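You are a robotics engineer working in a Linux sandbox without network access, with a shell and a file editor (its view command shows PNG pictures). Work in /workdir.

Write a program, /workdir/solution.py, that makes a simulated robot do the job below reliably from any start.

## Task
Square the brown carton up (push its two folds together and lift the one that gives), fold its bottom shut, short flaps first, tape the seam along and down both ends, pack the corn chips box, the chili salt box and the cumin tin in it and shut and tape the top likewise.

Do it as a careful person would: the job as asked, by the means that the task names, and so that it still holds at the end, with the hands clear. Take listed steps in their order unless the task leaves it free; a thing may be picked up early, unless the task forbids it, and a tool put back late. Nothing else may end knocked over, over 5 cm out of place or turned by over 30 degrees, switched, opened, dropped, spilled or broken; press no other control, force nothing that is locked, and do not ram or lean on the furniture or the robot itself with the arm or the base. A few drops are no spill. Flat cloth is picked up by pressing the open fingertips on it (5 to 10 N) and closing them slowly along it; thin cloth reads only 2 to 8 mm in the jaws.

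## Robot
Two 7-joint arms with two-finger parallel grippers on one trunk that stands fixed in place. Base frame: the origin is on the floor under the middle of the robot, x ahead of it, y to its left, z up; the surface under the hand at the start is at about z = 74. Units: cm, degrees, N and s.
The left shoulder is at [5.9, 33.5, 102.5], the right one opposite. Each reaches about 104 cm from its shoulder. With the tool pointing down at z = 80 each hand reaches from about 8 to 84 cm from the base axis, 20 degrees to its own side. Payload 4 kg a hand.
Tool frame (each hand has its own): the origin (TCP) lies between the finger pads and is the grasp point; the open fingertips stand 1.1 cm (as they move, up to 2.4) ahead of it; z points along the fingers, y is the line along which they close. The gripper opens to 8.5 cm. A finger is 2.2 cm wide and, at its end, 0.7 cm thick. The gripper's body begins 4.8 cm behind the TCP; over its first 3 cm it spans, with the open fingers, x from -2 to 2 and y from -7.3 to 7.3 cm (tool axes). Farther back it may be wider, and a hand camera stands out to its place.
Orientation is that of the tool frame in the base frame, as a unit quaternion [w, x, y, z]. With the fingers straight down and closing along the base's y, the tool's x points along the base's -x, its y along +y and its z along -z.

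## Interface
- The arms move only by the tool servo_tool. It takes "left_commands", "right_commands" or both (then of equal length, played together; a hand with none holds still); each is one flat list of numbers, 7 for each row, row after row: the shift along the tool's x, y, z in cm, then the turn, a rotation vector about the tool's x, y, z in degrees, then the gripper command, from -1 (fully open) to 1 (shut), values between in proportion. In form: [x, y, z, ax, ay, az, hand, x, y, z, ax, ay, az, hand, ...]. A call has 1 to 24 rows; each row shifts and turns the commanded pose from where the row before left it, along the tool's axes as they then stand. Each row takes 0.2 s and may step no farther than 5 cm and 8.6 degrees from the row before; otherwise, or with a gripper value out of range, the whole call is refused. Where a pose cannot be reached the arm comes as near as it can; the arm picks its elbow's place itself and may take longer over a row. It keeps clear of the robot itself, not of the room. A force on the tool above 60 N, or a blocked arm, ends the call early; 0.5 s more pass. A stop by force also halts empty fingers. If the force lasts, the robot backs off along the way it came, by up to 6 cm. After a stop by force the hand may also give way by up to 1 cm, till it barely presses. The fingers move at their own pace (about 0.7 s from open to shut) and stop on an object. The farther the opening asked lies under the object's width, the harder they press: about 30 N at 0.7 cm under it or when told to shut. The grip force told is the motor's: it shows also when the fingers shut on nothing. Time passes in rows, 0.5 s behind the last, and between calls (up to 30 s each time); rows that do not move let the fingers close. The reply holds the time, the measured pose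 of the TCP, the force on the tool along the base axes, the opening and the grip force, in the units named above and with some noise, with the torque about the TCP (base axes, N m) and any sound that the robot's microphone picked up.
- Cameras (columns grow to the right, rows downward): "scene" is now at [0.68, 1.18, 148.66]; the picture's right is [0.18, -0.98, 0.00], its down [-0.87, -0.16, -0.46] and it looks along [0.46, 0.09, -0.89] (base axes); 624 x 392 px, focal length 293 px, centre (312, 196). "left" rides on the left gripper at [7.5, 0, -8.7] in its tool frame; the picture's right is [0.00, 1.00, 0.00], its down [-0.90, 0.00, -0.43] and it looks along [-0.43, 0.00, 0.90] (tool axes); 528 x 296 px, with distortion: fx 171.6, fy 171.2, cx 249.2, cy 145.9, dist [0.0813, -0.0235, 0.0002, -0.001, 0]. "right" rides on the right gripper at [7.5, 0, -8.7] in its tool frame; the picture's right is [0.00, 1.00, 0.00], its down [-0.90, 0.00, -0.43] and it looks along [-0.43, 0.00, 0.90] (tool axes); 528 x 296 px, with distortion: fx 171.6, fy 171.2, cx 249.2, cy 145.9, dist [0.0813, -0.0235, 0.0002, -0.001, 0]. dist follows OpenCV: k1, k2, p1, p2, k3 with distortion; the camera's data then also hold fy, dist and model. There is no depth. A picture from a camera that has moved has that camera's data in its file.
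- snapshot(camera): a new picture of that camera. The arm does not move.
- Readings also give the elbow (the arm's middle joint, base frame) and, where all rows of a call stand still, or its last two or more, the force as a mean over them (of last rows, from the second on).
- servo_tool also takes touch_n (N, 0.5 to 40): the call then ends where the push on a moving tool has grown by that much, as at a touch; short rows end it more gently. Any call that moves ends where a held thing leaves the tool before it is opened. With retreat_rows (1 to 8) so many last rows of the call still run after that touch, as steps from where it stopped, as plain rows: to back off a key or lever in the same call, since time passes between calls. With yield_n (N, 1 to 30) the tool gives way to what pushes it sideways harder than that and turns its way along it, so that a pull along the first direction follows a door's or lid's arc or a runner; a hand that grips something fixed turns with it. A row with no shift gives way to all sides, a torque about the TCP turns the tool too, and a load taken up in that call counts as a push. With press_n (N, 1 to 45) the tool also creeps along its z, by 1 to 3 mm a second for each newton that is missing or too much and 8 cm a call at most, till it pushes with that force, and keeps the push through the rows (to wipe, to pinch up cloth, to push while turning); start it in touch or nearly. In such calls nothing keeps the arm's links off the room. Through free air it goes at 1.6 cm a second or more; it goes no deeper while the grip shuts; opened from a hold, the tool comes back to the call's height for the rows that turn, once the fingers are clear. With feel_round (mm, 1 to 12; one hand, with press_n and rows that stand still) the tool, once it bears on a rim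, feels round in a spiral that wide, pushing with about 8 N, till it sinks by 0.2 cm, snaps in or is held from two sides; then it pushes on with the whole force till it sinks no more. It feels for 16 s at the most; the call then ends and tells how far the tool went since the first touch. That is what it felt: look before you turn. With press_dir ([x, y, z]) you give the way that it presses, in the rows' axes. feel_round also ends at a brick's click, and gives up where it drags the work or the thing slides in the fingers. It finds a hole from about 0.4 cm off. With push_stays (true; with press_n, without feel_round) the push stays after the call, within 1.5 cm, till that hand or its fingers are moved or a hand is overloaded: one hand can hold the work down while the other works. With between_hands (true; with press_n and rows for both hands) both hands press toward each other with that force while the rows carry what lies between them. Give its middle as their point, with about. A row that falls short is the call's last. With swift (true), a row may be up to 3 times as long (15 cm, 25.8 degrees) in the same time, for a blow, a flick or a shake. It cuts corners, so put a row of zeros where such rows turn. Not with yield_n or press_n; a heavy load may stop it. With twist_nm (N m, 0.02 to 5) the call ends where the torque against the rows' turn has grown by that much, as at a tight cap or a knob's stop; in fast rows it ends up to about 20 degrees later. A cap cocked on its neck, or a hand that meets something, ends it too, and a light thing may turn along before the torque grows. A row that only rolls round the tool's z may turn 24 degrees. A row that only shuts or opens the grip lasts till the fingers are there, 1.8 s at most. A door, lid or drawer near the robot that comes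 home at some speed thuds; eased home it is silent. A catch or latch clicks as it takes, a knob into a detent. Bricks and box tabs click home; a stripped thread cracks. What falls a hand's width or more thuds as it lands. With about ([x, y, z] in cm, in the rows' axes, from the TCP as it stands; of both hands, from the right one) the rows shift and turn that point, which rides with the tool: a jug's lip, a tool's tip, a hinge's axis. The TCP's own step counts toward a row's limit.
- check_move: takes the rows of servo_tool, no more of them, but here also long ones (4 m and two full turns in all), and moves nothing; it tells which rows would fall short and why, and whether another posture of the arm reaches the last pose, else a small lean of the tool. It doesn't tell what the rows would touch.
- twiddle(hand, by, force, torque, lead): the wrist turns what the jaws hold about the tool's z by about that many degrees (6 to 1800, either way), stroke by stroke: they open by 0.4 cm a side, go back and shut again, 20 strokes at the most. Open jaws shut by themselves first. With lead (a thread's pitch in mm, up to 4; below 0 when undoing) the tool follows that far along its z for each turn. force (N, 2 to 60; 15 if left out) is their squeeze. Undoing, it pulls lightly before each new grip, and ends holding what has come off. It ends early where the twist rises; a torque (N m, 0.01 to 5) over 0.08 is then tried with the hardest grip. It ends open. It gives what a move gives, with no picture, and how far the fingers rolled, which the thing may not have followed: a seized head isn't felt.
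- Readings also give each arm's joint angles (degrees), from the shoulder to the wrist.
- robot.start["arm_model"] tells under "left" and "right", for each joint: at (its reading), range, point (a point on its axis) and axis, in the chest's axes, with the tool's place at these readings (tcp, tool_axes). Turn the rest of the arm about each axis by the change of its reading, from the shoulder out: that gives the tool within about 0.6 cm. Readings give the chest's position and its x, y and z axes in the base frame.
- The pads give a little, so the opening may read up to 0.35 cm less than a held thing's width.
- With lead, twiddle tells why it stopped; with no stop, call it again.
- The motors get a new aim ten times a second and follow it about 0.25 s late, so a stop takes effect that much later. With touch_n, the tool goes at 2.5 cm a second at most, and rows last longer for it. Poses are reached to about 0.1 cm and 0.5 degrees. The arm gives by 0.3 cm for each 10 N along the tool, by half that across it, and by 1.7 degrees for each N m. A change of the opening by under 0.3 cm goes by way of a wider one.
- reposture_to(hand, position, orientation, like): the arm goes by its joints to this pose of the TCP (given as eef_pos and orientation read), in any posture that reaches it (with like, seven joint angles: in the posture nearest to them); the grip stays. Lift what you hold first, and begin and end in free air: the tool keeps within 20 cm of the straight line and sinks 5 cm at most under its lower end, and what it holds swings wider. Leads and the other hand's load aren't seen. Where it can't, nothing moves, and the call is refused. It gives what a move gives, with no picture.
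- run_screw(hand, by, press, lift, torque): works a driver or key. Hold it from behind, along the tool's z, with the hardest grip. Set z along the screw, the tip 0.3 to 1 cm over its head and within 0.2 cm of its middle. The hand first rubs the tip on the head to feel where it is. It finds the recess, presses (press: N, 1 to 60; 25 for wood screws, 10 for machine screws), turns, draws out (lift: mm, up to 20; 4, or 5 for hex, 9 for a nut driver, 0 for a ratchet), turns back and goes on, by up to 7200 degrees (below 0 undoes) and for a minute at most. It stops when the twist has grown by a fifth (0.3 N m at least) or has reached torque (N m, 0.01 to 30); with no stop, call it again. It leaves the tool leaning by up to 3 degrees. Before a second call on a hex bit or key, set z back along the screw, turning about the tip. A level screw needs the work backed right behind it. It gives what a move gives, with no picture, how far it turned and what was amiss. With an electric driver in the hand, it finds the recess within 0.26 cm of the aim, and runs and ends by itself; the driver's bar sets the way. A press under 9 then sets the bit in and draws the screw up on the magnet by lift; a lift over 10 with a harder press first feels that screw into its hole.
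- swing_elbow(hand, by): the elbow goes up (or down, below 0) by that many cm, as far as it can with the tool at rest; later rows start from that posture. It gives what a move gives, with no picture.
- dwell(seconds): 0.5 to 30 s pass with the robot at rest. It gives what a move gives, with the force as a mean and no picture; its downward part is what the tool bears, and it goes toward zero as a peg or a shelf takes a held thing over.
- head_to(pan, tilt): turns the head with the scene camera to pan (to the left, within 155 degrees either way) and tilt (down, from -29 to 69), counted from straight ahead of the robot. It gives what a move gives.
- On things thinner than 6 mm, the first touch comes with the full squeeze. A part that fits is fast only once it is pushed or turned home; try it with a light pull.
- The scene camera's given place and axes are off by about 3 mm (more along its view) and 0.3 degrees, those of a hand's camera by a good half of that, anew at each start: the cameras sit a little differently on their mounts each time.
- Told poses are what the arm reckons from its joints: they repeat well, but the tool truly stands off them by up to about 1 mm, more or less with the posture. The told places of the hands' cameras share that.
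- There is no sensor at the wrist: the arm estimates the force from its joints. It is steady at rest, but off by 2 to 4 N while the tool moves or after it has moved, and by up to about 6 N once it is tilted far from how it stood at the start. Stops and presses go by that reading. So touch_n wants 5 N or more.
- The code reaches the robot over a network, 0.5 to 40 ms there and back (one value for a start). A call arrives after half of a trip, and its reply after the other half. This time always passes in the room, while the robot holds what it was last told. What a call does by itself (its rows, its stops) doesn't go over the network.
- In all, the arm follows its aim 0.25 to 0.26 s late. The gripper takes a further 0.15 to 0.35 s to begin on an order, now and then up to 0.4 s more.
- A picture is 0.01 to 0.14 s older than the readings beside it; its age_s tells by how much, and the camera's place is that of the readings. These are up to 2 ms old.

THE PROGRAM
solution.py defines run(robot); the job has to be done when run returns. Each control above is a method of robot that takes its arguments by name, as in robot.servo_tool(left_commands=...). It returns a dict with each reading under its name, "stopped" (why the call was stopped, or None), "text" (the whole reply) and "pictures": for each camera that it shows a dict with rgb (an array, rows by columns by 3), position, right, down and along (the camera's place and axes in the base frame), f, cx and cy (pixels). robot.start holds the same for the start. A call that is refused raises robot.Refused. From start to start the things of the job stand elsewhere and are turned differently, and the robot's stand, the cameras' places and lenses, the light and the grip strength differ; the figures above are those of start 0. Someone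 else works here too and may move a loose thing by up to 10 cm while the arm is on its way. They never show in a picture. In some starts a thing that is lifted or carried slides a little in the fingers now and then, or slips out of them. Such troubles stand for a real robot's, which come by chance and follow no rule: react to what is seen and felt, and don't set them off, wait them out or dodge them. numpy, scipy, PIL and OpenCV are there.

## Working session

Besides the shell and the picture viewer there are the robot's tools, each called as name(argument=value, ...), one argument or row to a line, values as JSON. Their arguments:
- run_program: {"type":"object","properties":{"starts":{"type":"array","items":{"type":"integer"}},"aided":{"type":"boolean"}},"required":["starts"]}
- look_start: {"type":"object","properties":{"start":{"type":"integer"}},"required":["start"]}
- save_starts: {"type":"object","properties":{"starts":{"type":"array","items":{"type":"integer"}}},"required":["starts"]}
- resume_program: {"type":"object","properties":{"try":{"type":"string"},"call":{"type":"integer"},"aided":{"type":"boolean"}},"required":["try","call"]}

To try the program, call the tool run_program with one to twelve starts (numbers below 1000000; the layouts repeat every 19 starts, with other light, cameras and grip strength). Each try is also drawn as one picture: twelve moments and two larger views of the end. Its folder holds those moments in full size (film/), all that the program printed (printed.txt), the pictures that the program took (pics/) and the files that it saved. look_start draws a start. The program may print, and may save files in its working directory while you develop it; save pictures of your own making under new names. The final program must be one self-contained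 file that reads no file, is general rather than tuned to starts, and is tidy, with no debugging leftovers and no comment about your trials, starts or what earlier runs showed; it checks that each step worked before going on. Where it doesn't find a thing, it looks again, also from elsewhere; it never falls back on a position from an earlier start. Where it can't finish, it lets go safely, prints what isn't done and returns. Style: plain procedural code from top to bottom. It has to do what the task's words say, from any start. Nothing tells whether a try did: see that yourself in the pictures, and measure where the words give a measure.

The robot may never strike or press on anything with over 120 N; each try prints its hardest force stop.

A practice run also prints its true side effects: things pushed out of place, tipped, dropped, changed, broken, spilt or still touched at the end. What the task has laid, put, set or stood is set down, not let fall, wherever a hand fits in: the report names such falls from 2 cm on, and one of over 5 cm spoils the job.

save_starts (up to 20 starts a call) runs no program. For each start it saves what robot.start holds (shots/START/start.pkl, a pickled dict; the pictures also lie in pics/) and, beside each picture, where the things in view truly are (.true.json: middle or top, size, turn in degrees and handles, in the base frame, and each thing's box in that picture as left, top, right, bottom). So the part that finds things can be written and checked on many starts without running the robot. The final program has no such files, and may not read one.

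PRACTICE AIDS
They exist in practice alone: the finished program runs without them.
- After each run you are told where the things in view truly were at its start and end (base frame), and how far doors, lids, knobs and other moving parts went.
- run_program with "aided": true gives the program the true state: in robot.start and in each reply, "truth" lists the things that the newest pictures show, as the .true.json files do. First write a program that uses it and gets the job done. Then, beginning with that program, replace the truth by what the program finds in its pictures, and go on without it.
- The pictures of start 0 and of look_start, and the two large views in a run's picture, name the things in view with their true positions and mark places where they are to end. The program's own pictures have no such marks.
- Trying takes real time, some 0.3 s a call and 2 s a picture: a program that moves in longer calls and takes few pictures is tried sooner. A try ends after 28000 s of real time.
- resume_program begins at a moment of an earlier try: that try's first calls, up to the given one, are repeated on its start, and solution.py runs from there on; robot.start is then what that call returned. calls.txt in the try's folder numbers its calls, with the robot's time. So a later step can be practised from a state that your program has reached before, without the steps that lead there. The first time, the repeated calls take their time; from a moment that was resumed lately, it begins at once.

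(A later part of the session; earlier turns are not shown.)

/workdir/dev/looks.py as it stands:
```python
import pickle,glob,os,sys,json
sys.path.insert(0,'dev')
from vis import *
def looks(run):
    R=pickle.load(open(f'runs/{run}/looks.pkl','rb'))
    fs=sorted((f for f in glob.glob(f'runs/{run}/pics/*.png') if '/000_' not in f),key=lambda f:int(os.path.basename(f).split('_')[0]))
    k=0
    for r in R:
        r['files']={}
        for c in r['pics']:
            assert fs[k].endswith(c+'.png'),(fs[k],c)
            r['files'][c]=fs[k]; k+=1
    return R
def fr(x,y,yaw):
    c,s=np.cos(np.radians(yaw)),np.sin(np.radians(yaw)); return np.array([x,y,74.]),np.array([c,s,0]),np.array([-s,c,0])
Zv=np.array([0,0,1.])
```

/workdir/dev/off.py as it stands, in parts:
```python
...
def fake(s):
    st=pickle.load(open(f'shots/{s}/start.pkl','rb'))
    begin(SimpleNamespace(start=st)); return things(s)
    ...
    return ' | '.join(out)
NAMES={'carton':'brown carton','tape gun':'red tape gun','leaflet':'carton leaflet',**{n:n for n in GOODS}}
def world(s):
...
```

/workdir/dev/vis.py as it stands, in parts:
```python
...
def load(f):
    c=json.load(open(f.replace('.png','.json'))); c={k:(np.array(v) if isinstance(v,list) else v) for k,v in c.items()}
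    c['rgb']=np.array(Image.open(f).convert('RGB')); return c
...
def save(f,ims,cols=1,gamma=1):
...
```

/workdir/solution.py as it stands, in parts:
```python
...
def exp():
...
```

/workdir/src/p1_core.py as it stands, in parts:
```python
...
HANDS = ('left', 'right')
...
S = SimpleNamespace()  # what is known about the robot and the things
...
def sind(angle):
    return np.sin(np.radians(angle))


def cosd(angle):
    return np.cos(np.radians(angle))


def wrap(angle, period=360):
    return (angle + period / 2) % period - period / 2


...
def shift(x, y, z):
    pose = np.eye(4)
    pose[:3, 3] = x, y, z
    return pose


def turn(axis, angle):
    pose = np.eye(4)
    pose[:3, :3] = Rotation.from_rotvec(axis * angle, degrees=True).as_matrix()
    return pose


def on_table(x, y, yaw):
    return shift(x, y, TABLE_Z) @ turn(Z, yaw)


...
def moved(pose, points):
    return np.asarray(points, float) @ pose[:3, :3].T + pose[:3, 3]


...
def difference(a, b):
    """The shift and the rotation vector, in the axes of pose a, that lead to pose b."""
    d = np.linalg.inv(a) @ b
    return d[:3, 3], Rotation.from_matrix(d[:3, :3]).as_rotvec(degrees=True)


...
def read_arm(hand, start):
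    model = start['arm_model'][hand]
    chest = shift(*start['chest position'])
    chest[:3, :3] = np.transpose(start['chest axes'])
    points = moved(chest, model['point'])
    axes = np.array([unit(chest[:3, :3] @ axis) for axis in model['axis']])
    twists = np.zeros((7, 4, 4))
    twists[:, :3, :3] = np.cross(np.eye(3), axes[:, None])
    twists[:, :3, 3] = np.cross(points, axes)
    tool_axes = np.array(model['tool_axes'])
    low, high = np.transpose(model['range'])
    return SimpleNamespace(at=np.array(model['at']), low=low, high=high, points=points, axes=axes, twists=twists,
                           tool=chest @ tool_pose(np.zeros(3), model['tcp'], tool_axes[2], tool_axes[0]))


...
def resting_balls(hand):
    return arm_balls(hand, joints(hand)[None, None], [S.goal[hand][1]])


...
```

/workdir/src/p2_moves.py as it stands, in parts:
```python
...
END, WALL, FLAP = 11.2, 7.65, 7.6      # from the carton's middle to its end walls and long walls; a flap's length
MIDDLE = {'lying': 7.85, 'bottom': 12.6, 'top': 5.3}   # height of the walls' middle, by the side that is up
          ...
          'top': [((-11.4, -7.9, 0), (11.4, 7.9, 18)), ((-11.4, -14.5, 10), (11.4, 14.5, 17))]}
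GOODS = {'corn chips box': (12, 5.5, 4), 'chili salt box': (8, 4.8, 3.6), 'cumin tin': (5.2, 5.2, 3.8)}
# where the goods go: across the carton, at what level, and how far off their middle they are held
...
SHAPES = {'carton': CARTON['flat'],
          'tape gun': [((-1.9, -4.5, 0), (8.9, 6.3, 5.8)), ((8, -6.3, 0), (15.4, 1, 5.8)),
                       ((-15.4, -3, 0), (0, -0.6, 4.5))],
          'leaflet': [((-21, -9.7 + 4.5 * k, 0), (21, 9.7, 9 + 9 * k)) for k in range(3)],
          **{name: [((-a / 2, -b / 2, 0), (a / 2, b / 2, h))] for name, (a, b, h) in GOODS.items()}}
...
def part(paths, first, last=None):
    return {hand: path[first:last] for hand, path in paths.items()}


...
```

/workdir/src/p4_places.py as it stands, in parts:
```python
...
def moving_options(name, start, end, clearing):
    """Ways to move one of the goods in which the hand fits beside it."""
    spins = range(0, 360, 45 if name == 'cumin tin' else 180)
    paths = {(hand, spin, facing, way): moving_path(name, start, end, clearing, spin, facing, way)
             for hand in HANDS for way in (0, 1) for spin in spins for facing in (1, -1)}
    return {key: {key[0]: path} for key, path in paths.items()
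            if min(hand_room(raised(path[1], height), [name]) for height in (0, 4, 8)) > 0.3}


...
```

```bash
cd /workdir; grep -H -E "moved|off by" runs/05[01]_*/printed.txt | cut -c6-130 | head -40
cat > src/p3_seeing.py <<'E'


# ---------------------------------------------------------------- what the things look like
# A model has boxes that block the view, and samples: rows of point, tangent, kind and weight.
# A sample expects an edge along its tangent, or a colour (with a negative weight: not that colour).

EDGE, BINS = 0, 12
RED, GREEN, YELLOW, ORANGE, WHITE, WOOD = range(BINS, BINS + 6)
PAINT = {'corn chips box': YELLOW, 'chili salt box': RED, 'cumin tin': GREEN}


def spots(points, kind, weight, tangents=(0, 0, 0)):
    samples = np.zeros((len(points), 8))
    samples[:, :3], samples[:, 3:6], samples[:, 6], samples[:, 7] = points, tangents, kind, weight
    return samples


def line(corners, spacing, kind=EDGE, weight=1.0):
    """Samples along the straight pieces from corner to corner."""
    pieces = []
    for a, b in zip(np.array(corners[:-1], float), corners[1:]):
        count = max(1, round(np.linalg.norm(b - a) / spacing))
        pieces.append(spots(a + (np.arange(count)[:, None] + 0.5) / count * (b - a), kind, weight, b - a))
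    return np.vstack(pieces)


def oblong(x, y, z, middle=0.0):
    return [(a * x, middle + b * y, z) for a, b in ((-1, -1), (1, -1), (1, 1), (-1, 1), (-1, -1))]


def circle(radius, z, kind=EDGE, weight=1.0, count=16):
    a = np.arange(count) * 360 / count
    return spots(np.column_stack([radius * cosd(a), radius * sind(a), 0 * a + z]), kind, weight,
                 np.column_stack([-sind(a), cosd(a), 0 * a]))


def block(low, high):
    return shift(*np.add(low, high) / 2), np.subtract(high, low) / 2


def drum(radius, low, high):
    """Boxes that fill an upright cylinder."""
    return [(turn(Z, angle) @ shift(0, 0, (low + high) / 2), (0.92 * radius, 0.38 * radius, (high - low) / 2))
            for angle in range(0, 180, 45)]


def model_of(boxes, *samples):
    return SimpleNamespace(boxes=list(boxes), samples=np.vstack(samples))


def joined(parts):
    """One model from pairs of a pose and a model."""
    return model_of([(pose @ box, half) for pose, part in parts for box, half in part.boxes],
                    *(np.hstack([moved(pose, part.samples[:, :3]), part.samples[:, 3:6] @ pose[:3, :3].T,
                                 part.samples[:, 6:]]) for pose, part in parts))


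def print_model():
    """The green words on a long wall."""
    return model_of([], line(oblong(7.7, 0.7, 0, 0.4), 1.3, GREEN, 0.8), line(oblong(9.1, 3.2, 0, -0.6), 1.8, GREEN, -0.5),
                    line(oblong(8.15, 1.37, 0, 0.38), 1.4))


def flat_model():
    parts = [(shift(15.05, 0, 1.3), print_model())]
    for side in (-1, 1):
        rim = [(-11.1, 0, 0.6), (-10.9, 12.3 * side, 0.6), (3.8, 12.3 * side, 1.2), (4.3, 12.7 * side, 1.3),
               (25.8, 12.7 * side, 1.3), (26, 0, 1.3)]
        slot = [line([(x, 5 * side, 1.25), (x, 12.4 * side, 1.25)], 1, EDGE, 1.5) for x in (3.7, 4.4)]
        parts.append((np.eye(4), model_of([], line(rim, 1.5), *slot)))
    return joined(parts)


def flap_model(half):
    """A flap that stands up from its crease, with its outside toward x."""
    return model_of([block((-0.2, -half, 0), (0.2, half, FLAP))],
                    line([(0.15, -half, 0), (0.15, -half, FLAP), (0.15, half, FLAP), (0.15, half, 0)], 1.5))


def crease_frame(long, spin, end):
    """The frame of a flap's crease, from the middle of the walls; the top's flaps stand up."""
    return turn(X, 180 * (end == 'bottom')) @ turn(Z, spin + 90 * long) @ shift(*((END, 0, 4.7), (WALL, 0, 5.1))[long])


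def walls_frame():
    """The middle of the walls in the carton's frame, with z toward the top."""
    return shift(0, 0, MIDDLE[S.stance]) @ turn(X, {'top': 0, 'lying': -90, 'bottom': 180}[S.stance])


def carton_model():
    if S.stance == 'flat':
        return flat_model()
    parts = []
    for spin in (0, 180):
        walls = model_of([block((11, -7.9, -4.7), (11.4, 7.9, 4.7)), block((-11.4, 7.5, -5.1), (11.4, 7.9, 5.1))],
                         *(line([(x, 7.8, -4.9), (x, 7.8, 4.9)], 1.5) for x in (-11.3, 11.3)))
        parts += [(turn(Z, spin), walls), (turn(Z, spin) @ shift(0, -7.9, 0) @ turn(X, 90), print_model())]
        for (end, long), angle in S.flaps.items():
            crease, half = crease_frame(long, spin, end), (7.25, 10.75)[long]
            parts.append((crease @ turn(Y, -angle), flap_model(half)))
            if abs(angle) > 30:
                parts.append((crease, model_of([], line([(0.2, -half, 0.1), (0.2, half, 0.1)], 1.5))))
    return joined([(walls_frame(), joined(parts))])


def box_model(size, paint, labelled):
    x, y, z = np.divide(size, 2)
    parts = []
    for face, a, b, c in ((np.eye(4), x, y, z), (turn(X, 90), x, z, y), (turn(X, -90), x, z, y),
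                          (turn(Y, 90), z, y, x), (turn(Y, -90), z, y, x)):
        parts.append((face, model_of([], line(oblong(a - 0.3, b - 0.3, c), 1.3, paint),
                                     line(oblong(a + 0.7, b + 0.7, c), 1.6, paint, -0.7),
                                     line(oblong(a, b, c), 1.3, EDGE, 0.5))))
    body = [line(oblong(x - 0.5, y - 0.5, z), 1), line(oblong(x - 1, y - 1, z), 1, WHITE)] if labelled else []
    parts.append((np.eye(4), model_of([block((-x, -y, -z), (x, y, z))], np.zeros((0, 8)), *body)))
    return joined([(shift(0, 0, z), joined(parts))])


def tin_model(labelled):
    label = [circle(2.1, 1.9), circle(1.5, 1.9, WHITE)] if labelled else []
    return model_of(drum(2.6, -1.9, 1.9), circle(2.35, 1.9, GREEN), circle(2.35, -1.9, GREEN), *label,
                    *(circle(2.6, z, GREEN) for z in (-1.2, 0, 1.2)), *(circle(2.6, z) for z in (-1.9, 1.9)),
                    *(circle(radius, z, GREEN, -0.7) for radius, z in ((3.4, -2), (3.4, 0), (3.4, 2), (2, 2.9), (2, -2.9))))


def good_model(name, size):
    """One of the goods, as it stands at first or tipped over to another height."""
    upright = size == GOODS[name]
    if name != 'cumin tin':
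        return box_model(size, PAINT[name], upright)
    return joined([(shift(0, 0, size[2] / 2) @ turn(X, 0 if upright else 90), tin_model(upright))])


def gun_model():
    roll = model_of(drum(5.4, 0.5, 5.5), circle(1.2, 5.8, RED, 1, 8), circle(3.1, 5.5, RED), circle(4.6, 5.5, ORANGE),
                    circle(4.6, 5.5, RED, -1), circle(5.4, 3, ORANGE), circle(3.65, 5.5, count=24),
                    circle(3.95, 5.5, count=24), circle(5.42, 5.5, count=32))
    handle = model_of([block((-6.3, -1, 1), (6.3, 1, 4.7))], line(oblong(5.9, 0.5, 4.7), 1.2, RED),
                      line(oblong(6.3, 1, 2.8), 1.2, RED), line(oblong(6.3, 1.02, 4.5), 1.2),
                      *(line(oblong(7.1, 1.8, z), 1.5, RED, -0.7) for z in (1, 4.7)))
    return joined([(shift(3.55, 0.95, 0), roll), (shift(-9, -1.8, 0), handle)])


def leaflet_model():
    sheet = model_of([block((-21, 0, -0.3), (21, 29.7, 0))], line(oblong(21, 14.85, 0, 14.85), 2.5),
                     line(oblong(19.8, 13.7, 0, 14.85), 3, WHITE), line(oblong(22.5, 16.3, 0, 14.85), 3, WHITE, -1),
                     line([(-19, 15, 0), (19, 15, 0)], 3, WHITE))
    return joined([(shift(0, -9.65, 0) @ turn(X, 63.2), sheet)])


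def table_model():
    """The table's front left corner."""
    def rim(inset):
        return [(60, inset, 0), (inset, inset, 0), (inset, 36, 0)]

    return model_of([], line(rim(0), 2.5), line(rim(1.5), 2.5, WOOD), line(rim(-3), 2.5, WOOD, -1))


def model_for(name):
    if name in GOODS:
        return good_model(name, S.size[name])
    return {'carton': carton_model, 'tape gun': gun_model, 'leaflet': leaflet_model, 'table': table_model}[name]()


# ---------------------------------------------------------------- seeing

def ramp(value, low, high):
    return np.clip((value - low) / (high - low), 0, 1)


def tones(rgb):
    """How red, how yellow and how bright each pixel is."""
    log = np.log(rgb.astype(np.float32) + 8)
    return log[..., 0] - log[..., 1], log[..., 1] - log[..., 2], log.mean(-1)


def usual_tones(rgb):
    """The tones of the lit wood and card in a picture, which tell the camera's colour cast."""
    red, yellow, bright = tones(rgb)
    lit = (bright > np.median(bright)) & (yellow > 0.3)
    return [np.median(tone[lit]) for tone in (red, yellow, bright)]


def feature_maps(rgb, usual):
    """For each pixel, how much it looks like an edge of each direction and like each colour."""
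    red, yellow, bright = (tone - level for tone, level in zip(tones(rgb), usual))
    channels = np.dstack([np.log(rgb.mean(-1) + 25), 0.8 * yellow * ramp(bright, -1.6, -0.6)]).astype(np.float32)
    down, right = np.mgrid[-7:8, -7:8]
    maps = []
    for angle in np.arange(BINS) * 180 / BINS:
        along, across = right * cosd(angle) + down * sind(angle), down * cosd(angle) - right * sind(angle)
        kernel = across * np.exp(-along ** 2 / 18 - across ** 2 / 1.6)
        slope = cv2.filter2D(channels, -1, kernel / (kernel * across).sum())
        slope = np.hypot(slope[..., 0], slope[..., 1])
        maps.append(slope / (slope + 0.04))
    colours = [ramp(red - 0.6 * yellow, 0.15, 0.45),
               ramp(0.6 * yellow - red, 0.04, 0.16) * ramp(-red, 0.02, 0.08),
               ramp(yellow, 0.15, 0.35) * ramp(-red, -0.17, -0.08),
               ramp(yellow, 0.12, 0.26) * ramp(red, 0.06, 0.14),
               ramp(-yellow, 0.04, 0.12) * ramp(-red, 0.02, 0.09) * ramp(bright, -0.9, -0.4),
               ramp(yellow, -0.06, 0.02) * ramp(-red, -0.2, -0.12) * ramp(bright, -1.1, -0.6)]
    return np.array(maps + [colour * ramp(bright, -2.1, -1.5) for colour in colours], np.float32)


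def view_of(camera, picture):
    """A picture without lens distortion, with its maps and the depth at which the arms block it."""
    lens = np.array([[picture['f'], 0, picture['cx']], [0, picture.get('fy', picture['f']), picture['cy']], [0, 0, 1]])
    rows, columns = picture['rgb'].shape[:2]
    u, v = cv2.initUndistortRectifyMap(lens, np.array(picture.get('dist', [0] * 5), float), None, lens,
                                       (columns, rows), cv2.CV_32FC1)
    rgb = cv2.remap(np.ascontiguousarray(picture['rgb']), u, v, cv2.INTER_CUBIC, borderMode=cv2.BORDER_REPLICATE)
    eye, axes = np.array(picture['position']), np.array([picture[key] for key in ('right', 'down', 'along')])
    down, right = np.mgrid[:rows:4, :columns:4]
    rays = np.dstack([right, down, 1 + 0 * down]) @ np.linalg.inv(lens @ axes).T
    depth = np.where((np.minimum(u, v) > 3) & (u < columns - 4) & (v < rows - 4), 500.0, 0)[::4, ::4]
    square = (rays * rays).sum(-1, keepdims=True)
    for hand in HANDS:
        balls, radii = resting_balls(hand)
        middle = rays @ (balls[0, 0] - eye).T / square
        half = middle ** 2 - (((balls[0, 0] - eye) ** 2).sum(-1) - (1.15 * radii) ** 2) / square
        front = middle - np.sqrt(np.maximum(half, 0))
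        depth = np.minimum(depth, np.where((half > 0) & (front > 1), front, 500).min(-1))
    return SimpleNamespace(eye=eye, matrix=lens @ axes @ shift(*-eye)[:3], f=picture['f'], rays=rays, depth=depth,
                           maps=feature_maps(rgb, S.usual[camera]), levels={}, trust=1 if camera == 'scene' else 1.5)


def entry(boxes, eye, rays):
    """How far along each ray the first of the boxes begins."""
    first = np.full(rays.shape[:-1], np.inf)
    for pose, half in boxes:
        origin, way = (eye - pose[:3, 3]) @ pose[:3, :3], rays @ pose[:3, :3] + 1e-9
        near, far = (-origin / way - half / abs(way)).max(-1), (-origin / way + half / abs(way)).min(-1)
        first = np.minimum(first, np.where((near < far) & (near > 0), near, np.inf))
    return first


def unblocked(views, name):
    """The views, with the depth at which the arms or the other things hide one thing."""
    boxes = joined([(np.eye(4), table_model())] + [(pose, model_for(n)) for n, pose in S.where.items() if n != name]).boxes
    return [SimpleNamespace(**{**vars(view), 'depth': cv2.erode(
        np.minimum(view.depth, entry(boxes, view.eye, view.rays)).astype(np.float32), None)}) for view in views]


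def level(view, pixels):
    """The maps for matching within so many pixels, stacked; clutter scores nothing on average."""
    radius = min((0, 1, 2, 3, 5, 8, 12), key=lambda r: abs(r - pixels))
    if radius not in view.levels:
        size, wide = (2 * radius + 1,) * 2, (4 * radius + 13,) * 2
        edges = [cv2.dilate(layer, np.ones(size, np.uint8)) for layer in view.maps[:BINS]]
        view.levels[radius] = np.vstack([3 * (layer - cv2.blur(layer, wide)) for layer in edges]
                                        + [cv2.blur(layer, size) for layer in view.maps[BINS:]])
    return view.levels[radius]


def in_sight(model, pose, eye):
    """The samples that the thing itself does not hide, and that do not lie before it if they are meant to miss it."""
    eye = moved(np.linalg.inv(pose), eye)
    rays = model.samples[:, :3] - eye
    hit = entry(model.boxes, eye, rays)
    return model.samples[np.where(model.samples[:, 7] < 0, (hit > 1.5) | (abs(hit - 1) < 0.002),
                                  hit > 1 - 0.5 / np.linalg.norm(rays, axis=1))].astype(np.float32)


def match(model, views, poses, tolerance):
    """For poses near one another: how well the pictures agree with each, and the weight of the samples seen."""
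    score, seen = np.zeros((2, len(poses)))
    for view in views:
        samples = in_sight(model, poses[len(poses) // 2], view.eye)
        matrices = (view.matrix @ poses).astype(np.float32)
        (u, v, w), (du, dv, dw) = (np.moveaxis(matrices[..., :3] @ samples[:, i:i + 3].T, 1, 0) for i in (0, 3))
        w = np.maximum(w + matrices[:, 2, 3:], 1e-3)
        u, v = (u + matrices[:, 0, 3:]) / w, (v + matrices[:, 1, 3:]) / w
        free = len(samples) and (cv2.remap(view.depth, u / 4, v / 4, cv2.INTER_NEAREST) > w) & (w > 3)
        if np.any(free):
            direction = np.rint(np.arctan2(dv - v * dw, du - u * dw) * np.float32(BINS / np.pi)) % BINS
            layer = np.where(samples[:, 6] == EDGE, direction, samples[:, 6])
            maps = level(view, tolerance * view.f / w[free].mean())
            values = cv2.remap(maps, u, v + layer * view.maps.shape[1], cv2.INTER_LINEAR)
            score += view.trust * ((values - 0.25 * (samples[:, 7] > 0) * (0.3 + 0.7 * (layer >= BINS))) * free) @ samples[:, 7]
            seen += view.trust * free @ np.maximum(samples[:, 7], 0)
    return score, seen


def refine(model, views, pose, moves, step):
    """Shift and turn a pose by ever smaller steps to where the pictures agree best."""
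    pivot = shift(*model.samples[:, :3].mean(0))
    lever = np.sqrt(model.samples[:, :3].var(0).sum())
    while step > 0.05:
        near = np.eye(4)[None]
        for move in moves:
            steps = [shift(*k * step * move[:3]) @ turn(move[3:], np.degrees(k * step / lever)) for k in (-1, 0, 1)]
            near = (near[:, None] @ steps).reshape(-1, 4, 4)
        for _ in range(4):
            poses = pose @ pivot @ near @ np.linalg.inv(pivot)
            score, seen = match(model, views, poses, step * 0.7)
            best = np.argmax(score - 1e-3 * np.abs(near - np.eye(4)).sum((1, 2)))
            pose = poses[best]
            if best == len(poses) // 2:
                break
        step /= 2
    return SimpleNamespace(pose=pose, score=score[best], seen=seen[best], quality=score[best] / (seen[best] + 15))


ON_TABLE = np.eye(6)[[0, 1, 5]]


def search(model, views, centre, reach, swing):
    """The best match within so many cm and degrees of a pose."""
    size = np.sqrt(model.samples[:, :3].var(0).sum())
    step = np.clip(size / 7, 1, 2)
    turn_step = np.degrees(step / size)
    offsets = np.arange(-(reach // step), reach // step + 1) * step
    shifts = np.zeros((len(offsets) ** 2, 4, 4))
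    shifts[:, :2, 3] = [(x, y) for x in offsets for y in offsets]
    pivot = shift(*model.samples[:, :3].mean(0))
    poses = np.array([centre @ pivot @ turn(Z, k * turn_step) @ np.linalg.inv(pivot) + shifts
                      for k in np.arange(-(swing // turn_step), swing // turn_step + 1)])
    scores = np.array([match(model, views, layer, 0.7 * step)[0] for layer in poses])
    peaks = [centre]
    for _ in range(5):
        k, i = np.unravel_index(scores.argmax(), scores.shape)
        peaks.append(poses[k, i])
        scores[max(0, k - 2):k + 3, np.abs(shifts - shifts[i]).max((1, 2)) < 1.6 * step] = -np.inf
    return max((refine(model, views, pose, ON_TABLE, step / 2) for pose in peaks), key=lambda found: found.score)
E
cat > dev/vt.py <<'E'
# offline vision harness
import sys; sys.path.insert(0,'dev')
from looks import looks,load,save
exec(open('dev/off.py').read()); exec(open('src/p3_seeing.py').read())
import os
def setup(run):
    fake(0); S.size=dict(GOODS); S.shape=dict(SHAPES)
    S.usual={c:usual_tones(load(f'runs/{run}/pics/000_{c}.png')['rgb']) for c in ('scene',*HANDS)}
    R=looks(run); fl={(e,l):0 for e in('bottom','top') for l in(0,1)}; nb=0
    for r in R:
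        if r['tag']=='bent':
            k,a=[(('bottom',0),92),(('bottom',1),52),(('top',1),-52),(('top',0),92),(('top',1),52)][nb]; nb+=1; fl[k]=a
        if r['tag']=='taped': fl[r['stance'],1]=90
        r['flaps']=dict(fl); T=r['truth']; r['true']={}
        for n,t in NAMES.items():
            if n!='carton' and t in T and T[t]['tilt']<3 and T[t]['foot_top_z'][0]<74.3: r['true'][n]=on_table(*T[t]['centre'][:2],T[t]['yaw'])
        f=T.get('brown carton'); k=T.get('brown carton back wall'); l=T.get('brown carton left wall'); q=T.get('brown carton right wall'); ins=T.get('brown carton inside')
        if f:
            c=np.array(f['centre'])
            if r['stance'] not in('flat','lying'): c=(c+k['centre'])/2 if k else (np.array(l['centre'])+q['centre'])/2 if l and q else np.array(ins['top']) if ins else None
            if c is not None: r['true']['carton']=on_table(c[0],c[1],f['yaw'])
    return R
def enter(r,cams=None):
    S.stance=r['stance']; S.flaps=r['flaps']; S.where={**r['where'],**r['true']}; S.load=r['load']
    S.last={h+'_joint angles':r['q'][h] for h in HANDS}; S.goal={h:(r['pose'][h],r['jaws'][h]) for h in HANDS}
    V=[]
    for c,f in r['files'].items():
        if not cams or c in cams:
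            p=load(f); v=view_of(c,p); v.cam=c
            K=np.array([[p['f'],0,p['cx']],[0,p.get('fy',p['f']),p['cy']],[0,0,1]]); v.rgb=cv2.undistort(p['rgb'],K,p.get('dist',np.zeros(5))); V.append(v)
    return V
def draw(view,model,pose,sc=1):
    im=cv2.resize(view.rgb,None,fx=sc,fy=sc,interpolation=cv2.INTER_CUBIC); m=cv2.resize((view.depth<400).astype(np.uint8),None,fx=4*sc,fy=4*sc,interpolation=0)[:im.shape[0],:im.shape[1]]>0
    im[m]=im[m]*.6+np.array([0,0,90])
    s=in_sight(model,pose,view.eye); P=moved(pose,s[:,:3]); q=np.c_[P,np.ones(len(P))]@view.matrix.T
    for (u,v,w),x in zip(q,s):
        if w>3 and 0<u/w<view.rgb.shape[1]-4 and 0<v/w<view.rgb.shape[0]-4 and view.depth[int(v/w/4+.5),int(u/w/4+.5)]>w:
            cv2.circle(im,(int((u/w+.5)*sc-.5),int((v/w+.5)*sc-.5)),1 if sc>1 else 0,(0,255,255) if x[6]==0 else (255,0,255) if x[7]<0 else (255,255,255),-1)
    return im
def err(name,a,b):
    d,r=difference(a,b); c=7.5*(name=='carton' and S.stance=='flat'); d=moved(np.linalg.inv(a)@b,(c,0,0))-(c,0,0)
    return d[0],d[1],0 if name=='cumin tin' else wrap(r[2],180) if name in GOODS else r[2]
E
cat > /tmp/v1.py <<'E'
exec(open('dev/vt.py').read())
R=setup('051_start30'); ims=[]
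for i in (4,9,17,32):
    t=time.time(); V=unblocked(enter(R[i]),'carton'); t1=time.time(); M=carton_model()
    f=search(M,V,S.where['carton'],12,30); print(i,len(M.samples),np.array(err('carton',S.where['carton'],f.pose)),np.array([f.score,f.seen,f.quality]),t1-t,time.time()-t1)
    ims+=[draw(v,M,S.where['carton'],2)[100:692,150:850] for v in V]
save('view/a.png',[cv2.resize(i,None,fx=.8,fy=.8,interpolation=cv2.INTER_AREA) for i in ims],3)
E
OMP_NUM_THREADS=1 python3 /tmp/v1.py
```

```text
050_start1/printed.txt:  carton off by 1.2 cm 0 deg #63
050_start1/printed.txt:   ! corn chips box moved [-0.   0.  -0.7] in left #351
050_start1/printed.txt:   ! corn chips box moved [ 0.  -0.  -0.7] in left #353
050_start1/printed.txt:   ! corn chips box moved [ 0.  -0.  -0.5] in left #355
050_start2/printed.txt:  carton off by 1.1 cm 2 deg #24
050_start2/printed.txt:  carton off by 1.3 cm 0 deg #42
050_start2/printed.txt:   ! cumin tin moved [0.5 4.5 0. ] in None #51
050_start2/printed.txt:   ! cumin tin moved [0.1 0.7 0. ] in None #93
050_start3/printed.txt:  carton off by 1.3 cm 0 deg #23
050_start4/printed.txt:  carton off by 1.2 cm 0 deg #46
050_start4/printed.txt:   ! corn chips box moved [ 0.1  0.  -0.9] in left #337
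050_start4/printed.txt:   ! corn chips box moved [-0.1 -0.  -0.5] in left #339
050_start4/printed.txt:   ! corn chips box moved [-0.   0.  -0.6] in left #341
050_start4/printed.txt:   ! corn chips box moved [ 0.  -0.  -0.8] in left #353
050_start4/printed.txt:   ! chili salt box moved [ 0.  -0.  -0.8] in left #353
050_start4/printed.txt:   ! corn chips box moved [-0.  -0.  -0.6] in left #355
050_start4/printed.txt:   ! chili salt box moved [-0.  -0.  -0.6] in left #355
050_start4/printed.txt:   ! corn chips box moved [ 0.   0.1 -0.5] in left #357
050_start4/printed.txt:   ! chili salt box moved [ 0.   0.1 -0.5] in left #357
051_start20/printed.txt:   ! red tape gun moved [-0.2  0.   0.4] in right #24
051_start20/printed.txt:   ! red tape gun moved [-0.2  0.   0.4] in right #229
051_start20/printed.txt:   ! red tape gun moved [ 0.2 -0.  -0.5] in right #240
051_start20/printed.txt:   ! red tape gun moved [ 0.3  0.3 -0.2] in right #294
051_start20/printed.txt:   ! red tape gun moved [ 0.2  0.4 -0.2] in right #302
051_start20/printed.txt:   ! red tape gun moved [-0.5 -0.7  0.1] in right #307
051_start20/printed.txt:   ! red tape gun moved [-0.2  0.   0.5] in right #315
051_start20/printed.txt:  carton off by 4.2 cm 1 deg #406
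051_start20/printed.txt:   ! corn chips box moved [ 0.  -0.  -0.5] in left #509
051_start20/printed.txt:   ! corn chips box moved [-0.2 -0.  -0.5] in left #513
051_start20/printed.txt:   ! corn chips box moved [-0.   0.  -0.8] in left #533
051_start20/printed.txt:   ! chili salt box moved [-0.   0.  -0.8] in left #533
051_start20/printed.txt:   ! corn chips box moved [ 0.  -0.  -0.6] in left #535
051_start20/printed.txt:   ! chili salt box moved [ 0.  -0.  -0.6] in left #535
051_start20/printed.txt:   ! corn chips box moved [ 0.   0.  -0.6] in left #537
051_start20/printed.txt:   ! chili salt box moved [ 0.   0.  -0.6] in left #537
051_start20/printed.txt:  carton off by 14.7 cm 0 deg #557
051_start21/printed.txt:   ! carton leaflet moved [-0.3 11.2  0. ] in None #228
051_start21/printed.txt:   ! red tape gun moved [ 0.  -0.   0.6] in right #252
051_start21/printed.txt:   ! red tape gun moved [-0.2 -0.1 -0.5] in right #279
051_start25/printed.txt:   ! red tape gun moved [-0.2  0.   0.5] in right #221
4 192 [-0.06  0.02  0.77] [198.96 369.45   0.52] 0.9936892986297607 0.6342642307281494
9 368 [ 0.12  0.06 -0.  ] [349.71 511.5    0.66] 0.9343113899230957 0.5438218116760254
17 416 [ 0.06  0.11 -0.26] [255.74 607.7    0.41] 0.8961441516876221 0.5767381191253662
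32 444 [0.   0.16 0.26] [ 89.55 346.5    0.25] 0.9267721176147461 0.5311822891235352
```

View /workdir/view/a.png

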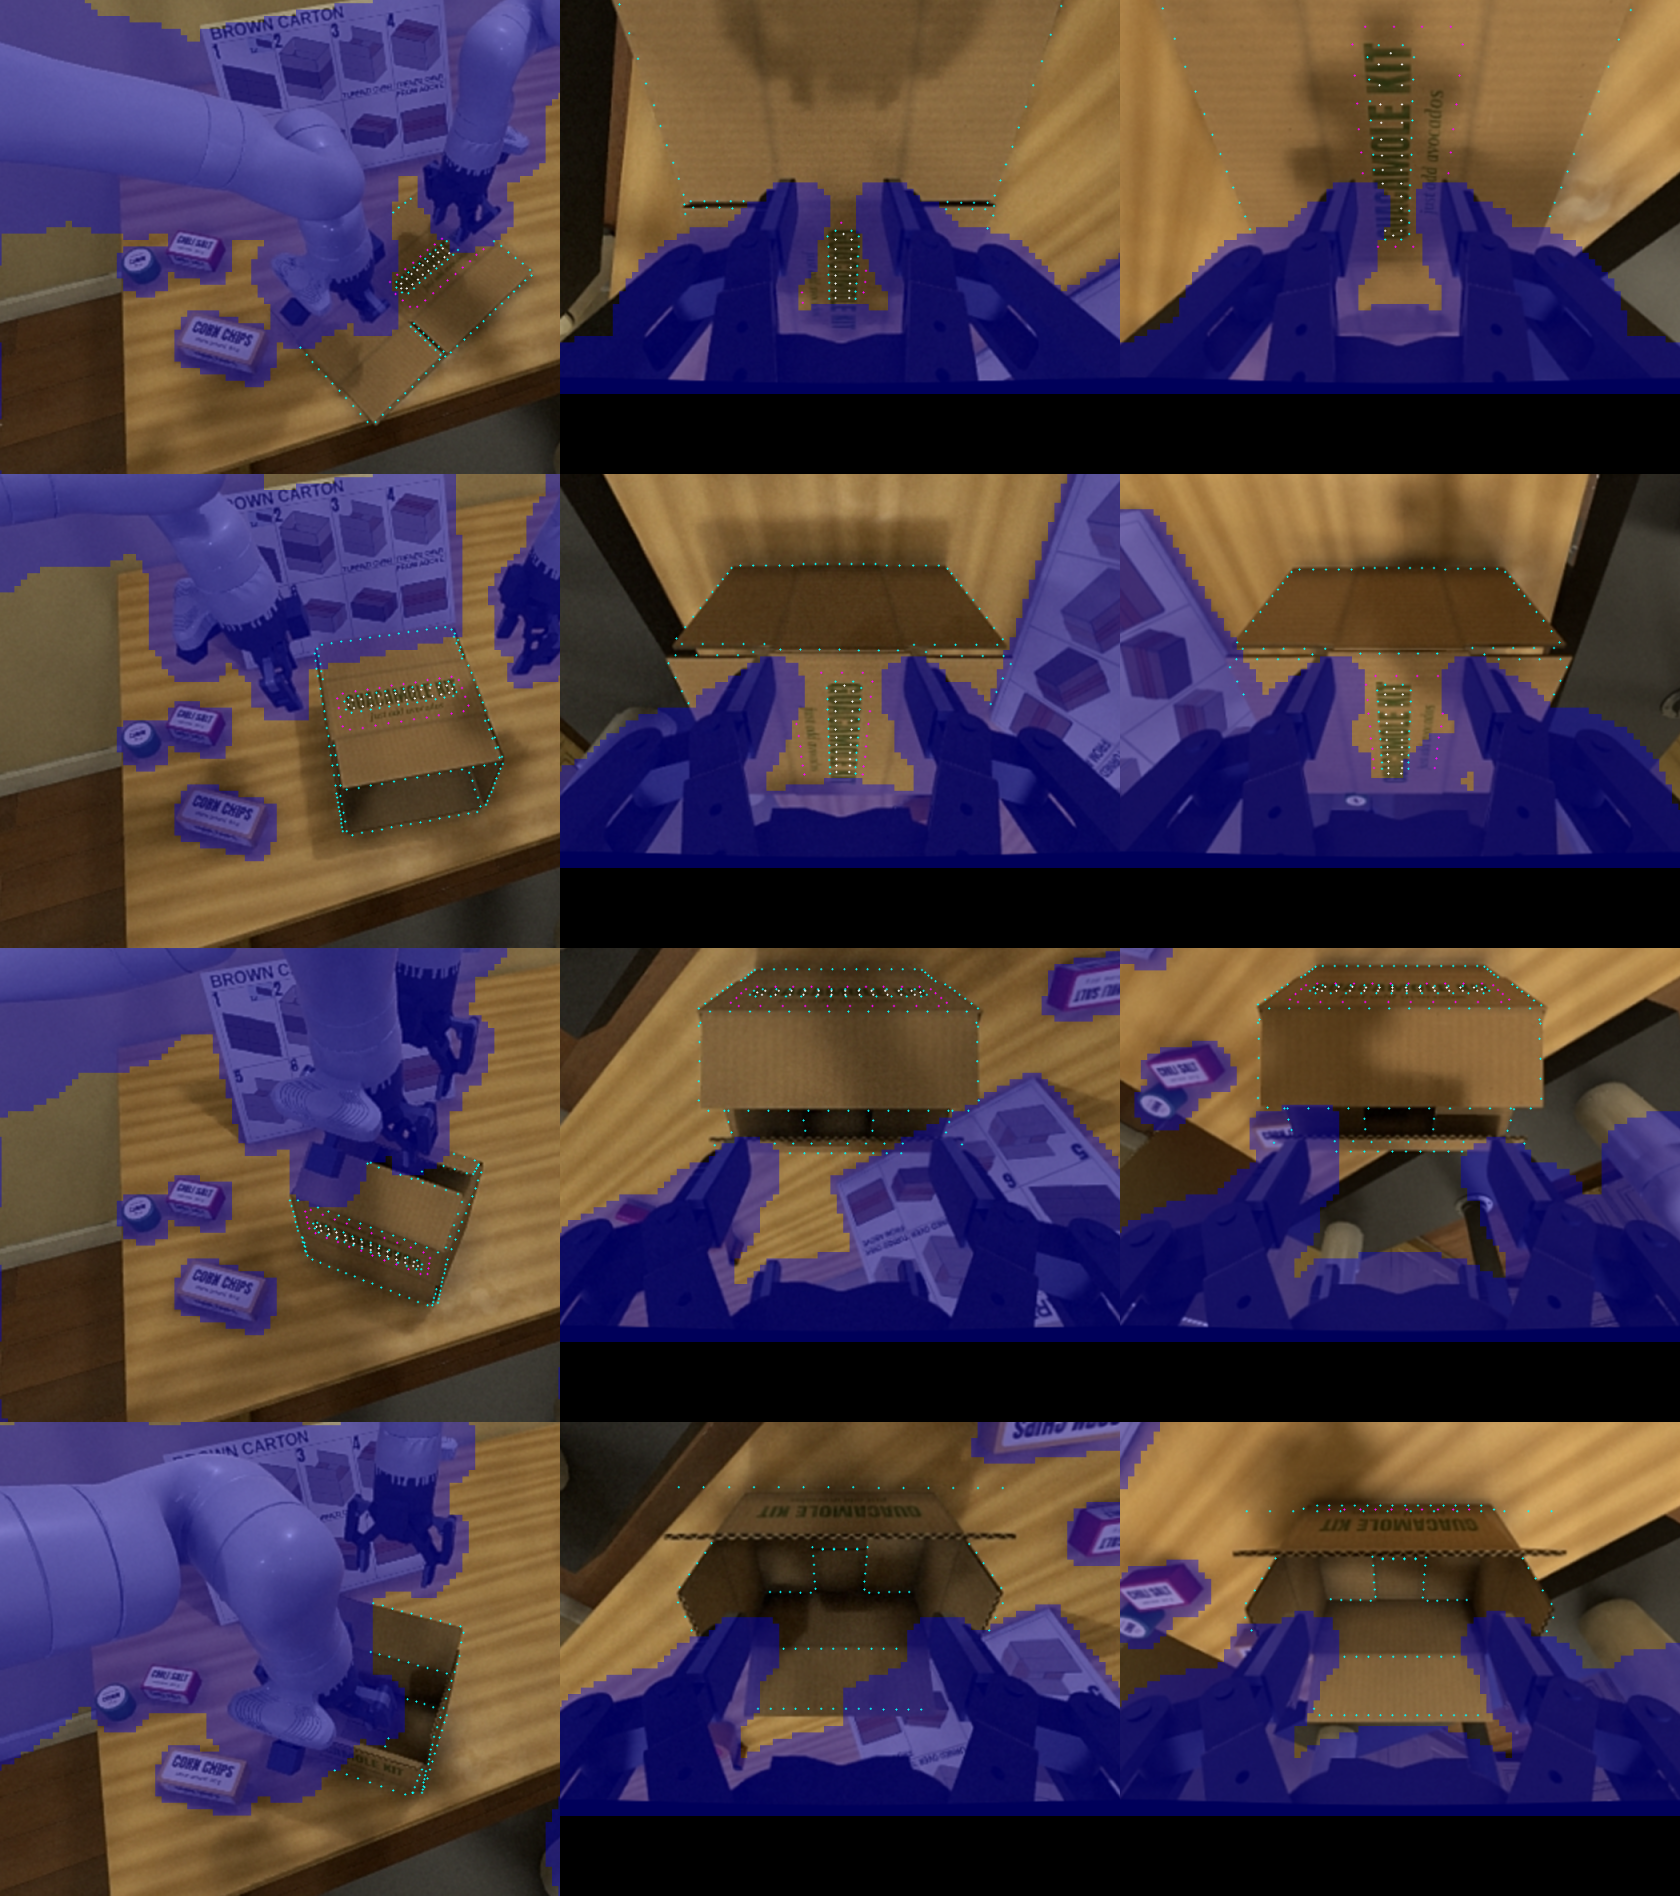

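```bash
cd /workdir; cat >> src/p3_seeing.py <<'E'


def flap_angles(views, long):
    """How far the two short or long flaps that are up are bent inward, or None for one that is not made out."""
    angles, found = np.arange(-84, 125, 2), []
    carton = [(S.where['carton'] @ pose, half) for pose, half in carton_model().boxes]
    for spin in (0, 180):
        crease = S.where['carton'] @ walls_frame() @ crease_frame(long, spin, S.stance)
        flap = model_of([], flap_model((7.25, 10.75)[long]).samples)
        score, seen = match(flap, views, np.array([crease @ turn(Y, -angle) for angle in angles]), 0.25)
        found.append((angles[score.argmax()], score.max() / (seen[score.argmax()] + 15)))
    return found
E
cat > /tmp/v2.py <<'E'
exec(open('dev/vt.py').read())
rng=np.random.default_rng(0); out=[]
for run in sys.argv[2:]:
  R=setup(run)
  for i,r in enumerate(R):
    if r['tag']=='grip': continue
    for e in ('bottom','top'):
        a=[r['truth'][n]['now'] for n in (f'brown carton {w} {e} flap' for w in ('front','back')) if n in r['truth']]
        if a and r['flaps'][e,1]<0: r['flaps'][e,1]=np.mean(a)
    V0=enter(r)
    for n,T in r['true'].items():
        if n=='tape gun' and len(r['load']['right']): continue
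        V=unblocked(V0,n); M=model_for(n)
        c=shift(*rng.uniform(-8,8,2),0)@T@turn(Z,rng.uniform(-20,20))
        loc=refine(M,V,T,ON_TABLE,.5)
        f=search(M,V,c,12,0 if n=='cumin tin' else 30)
        out.append(dict(run=run,i=i,tag=r['tag'],stance=r['stance'],name=n,e=err(n,T,f.pose),q=f.quality,seen=f.seen,le=err(n,T,loc.pose),lq=loc.quality,lseen=loc.seen))
    if r['stance'] in('top','bottom') and 'carton' in r['true']:
        V=unblocked(V0,'carton')
        for long in (0,1):
            tr=[r['truth'].get(f'brown carton {w} {r["stance"]} flap',{}).get('now') for w in (('right','left'),('back','front'))[long]]
            out.append(dict(run=run,i=i,tag=r['tag'],name='flap',long=long,stance=r['stance'],true=tr,found=flap_angles(V,long)))
pickle.dump(out,open(sys.argv[1],'wb'))
E
cat > /tmp/v3.py <<'E'
import pickle,numpy as np
np.set_printoptions(precision=2,suppress=True,linewidth=200)
O=pickle.load(open('/tmp/o1.pkl','rb'))+pickle.load(open('/tmp/o2.pkl','rb'))
G={}
for o in O:
    if o['name']!='flap': G.setdefault((o['name'],o['stance'] if o['name']=='carton' else '',o['tag']=='locate '+o['name']),[]).append(o)
for k,L in sorted(G.items()):
    e=np.array([o['e'] for o in L]); q=np.array([o['q'] for o in L]); ok=(np.hypot(e[:,0],e[:,1])<1.5)&(abs(e[:,2])<8)
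    print(k,len(L),'bad',(~ok).sum(),'mean',e[ok].mean(0),'sd',e[ok].std(0),'max',abs(e[ok]).max(0),'q',np.percentile(q[ok],[0,5,50]),'bad q',np.sort(q[~ok])[-4:])
E
time (OMP_NUM_THREADS=1 python3 /tmp/v2.py /tmp/o1.pkl 051_start30 051_start21 051_start29 & OMP_NUM_THREADS=1 python3 /tmp/v2.py /tmp/o2.pkl 051_start25 051_start28; wait); python3 /tmp/v3.py
```

```text
('carton', 'bottom', False) 30 bad 2 mean [0.08 0.06 0.05] sd [0.1  0.29 0.72] max [0.27 0.94 2.72] q [0.23 0.24 0.42] bad q [0.19 0.2 ]
('carton', 'bottom', True) 38 bad 3 mean [0.09 0.06 0.  ] sd [0.1  0.16 0.71] max [0.39 0.62 1.51] q [0.17 0.25 0.43] bad q [0.24 0.24 0.27]
('carton', 'flat', False) 5 bad 0 mean [ 0.29  0.26 -0.21] sd [0.27 0.28 0.4 ] max [0.78 0.72 0.59] q [0.47 0.47 0.51] bad q []
('carton', 'flat', True) 15 bad 0 mean [-0.06  0.02  0.21] sd [0.15 0.11 0.35] max [0.37 0.21 0.76] q [0.32 0.32 0.51] bad q []
('carton', 'lying', True) 22 bad 0 mean [0.21 0.1  0.15] sd [0.21 0.24 0.3 ] max [0.86 0.66 1.07] q [0.3  0.33 0.46] bad q []
('carton', 'top', False) 24 bad 3 mean [0.1  0.13 0.07] sd [0.27 0.11 0.35] max [0.57 0.33 0.66] q [0.24 0.25 0.39] bad q [0.19 0.22 0.27]
('carton', 'top', True) 18 bad 0 mean [ 0.1   0.04 -0.02] sd [0.16 0.17 0.63] max [0.38 0.53 1.18] q [0.25 0.29 0.42] bad q []
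('chili salt box', '', False) 124 bad 8 mean [ 0.18 -0.01 -0.35] sd [0.32 0.33 1.59] max [0.87 0.7  5.58] q [0.17 0.23 0.36] bad q [0.2  0.21 0.26 0.29]
('chili salt box', '', True) 4 bad 0 mean [-0.04  0.03 -0.1 ] sd [0.23 0.08 0.66] max [0.32 0.1  1.04] q [0.37 0.38 0.44] bad q []
('corn chips box', '', False) 124 bad 0 mean [ 0.09 -0.06  0.1 ] sd [0.24 0.29 1.39] max [0.71 0.73 5.4 ] q [0.15 0.22 0.36] bad q []
('corn chips box', '', True) 2 bad 0 mean [0.24 0.04 0.24] sd [0.03 0.09 0.12] max [0.27 0.12 0.36] q [0.41 0.42 0.43] bad q []
('cumin tin', '', False) 127 bad 8 mean [0.06 0.06 0.  ] sd [0.38 0.25 0.  ] max [1.12 0.72 0.  ] q [0.31 0.37 0.52] bad q [0.12 0.12 0.12 0.13]
('cumin tin', '', True) 4 bad 0 mean [ 0.14 -0.07  0.  ] sd [0.02 0.12 0.  ] max [0.16 0.25 0.  ] q [0.48 0.48 0.49] bad q []
('leaflet', '', False) 97 bad 13 mean [0.14 0.44 0.3 ] sd [0.33 0.34 1.  ] max [1.37 1.3  3.52] q [0.36 0.42 0.53] bad q [0.48 0.49 0.51 0.52]
('tape gun', '', False) 53 bad 9 mean [ 0.25 -0.22 -0.57] sd [0.37 0.41 2.05] max [1.03 1.2  5.58] q [0.33 0.38 0.51] bad q [0.45 0.45 0.48 0.49]
('tape gun', '', True) 16 bad 0 mean [ 0.17  0.1  -0.28] sd [0.11 0.15 0.97] max [0.37 0.45 2.77] q [0.38 0.39 0.53] bad q []
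real	3m32.217s
user	5m50.862s
sys	0m3.638s
```

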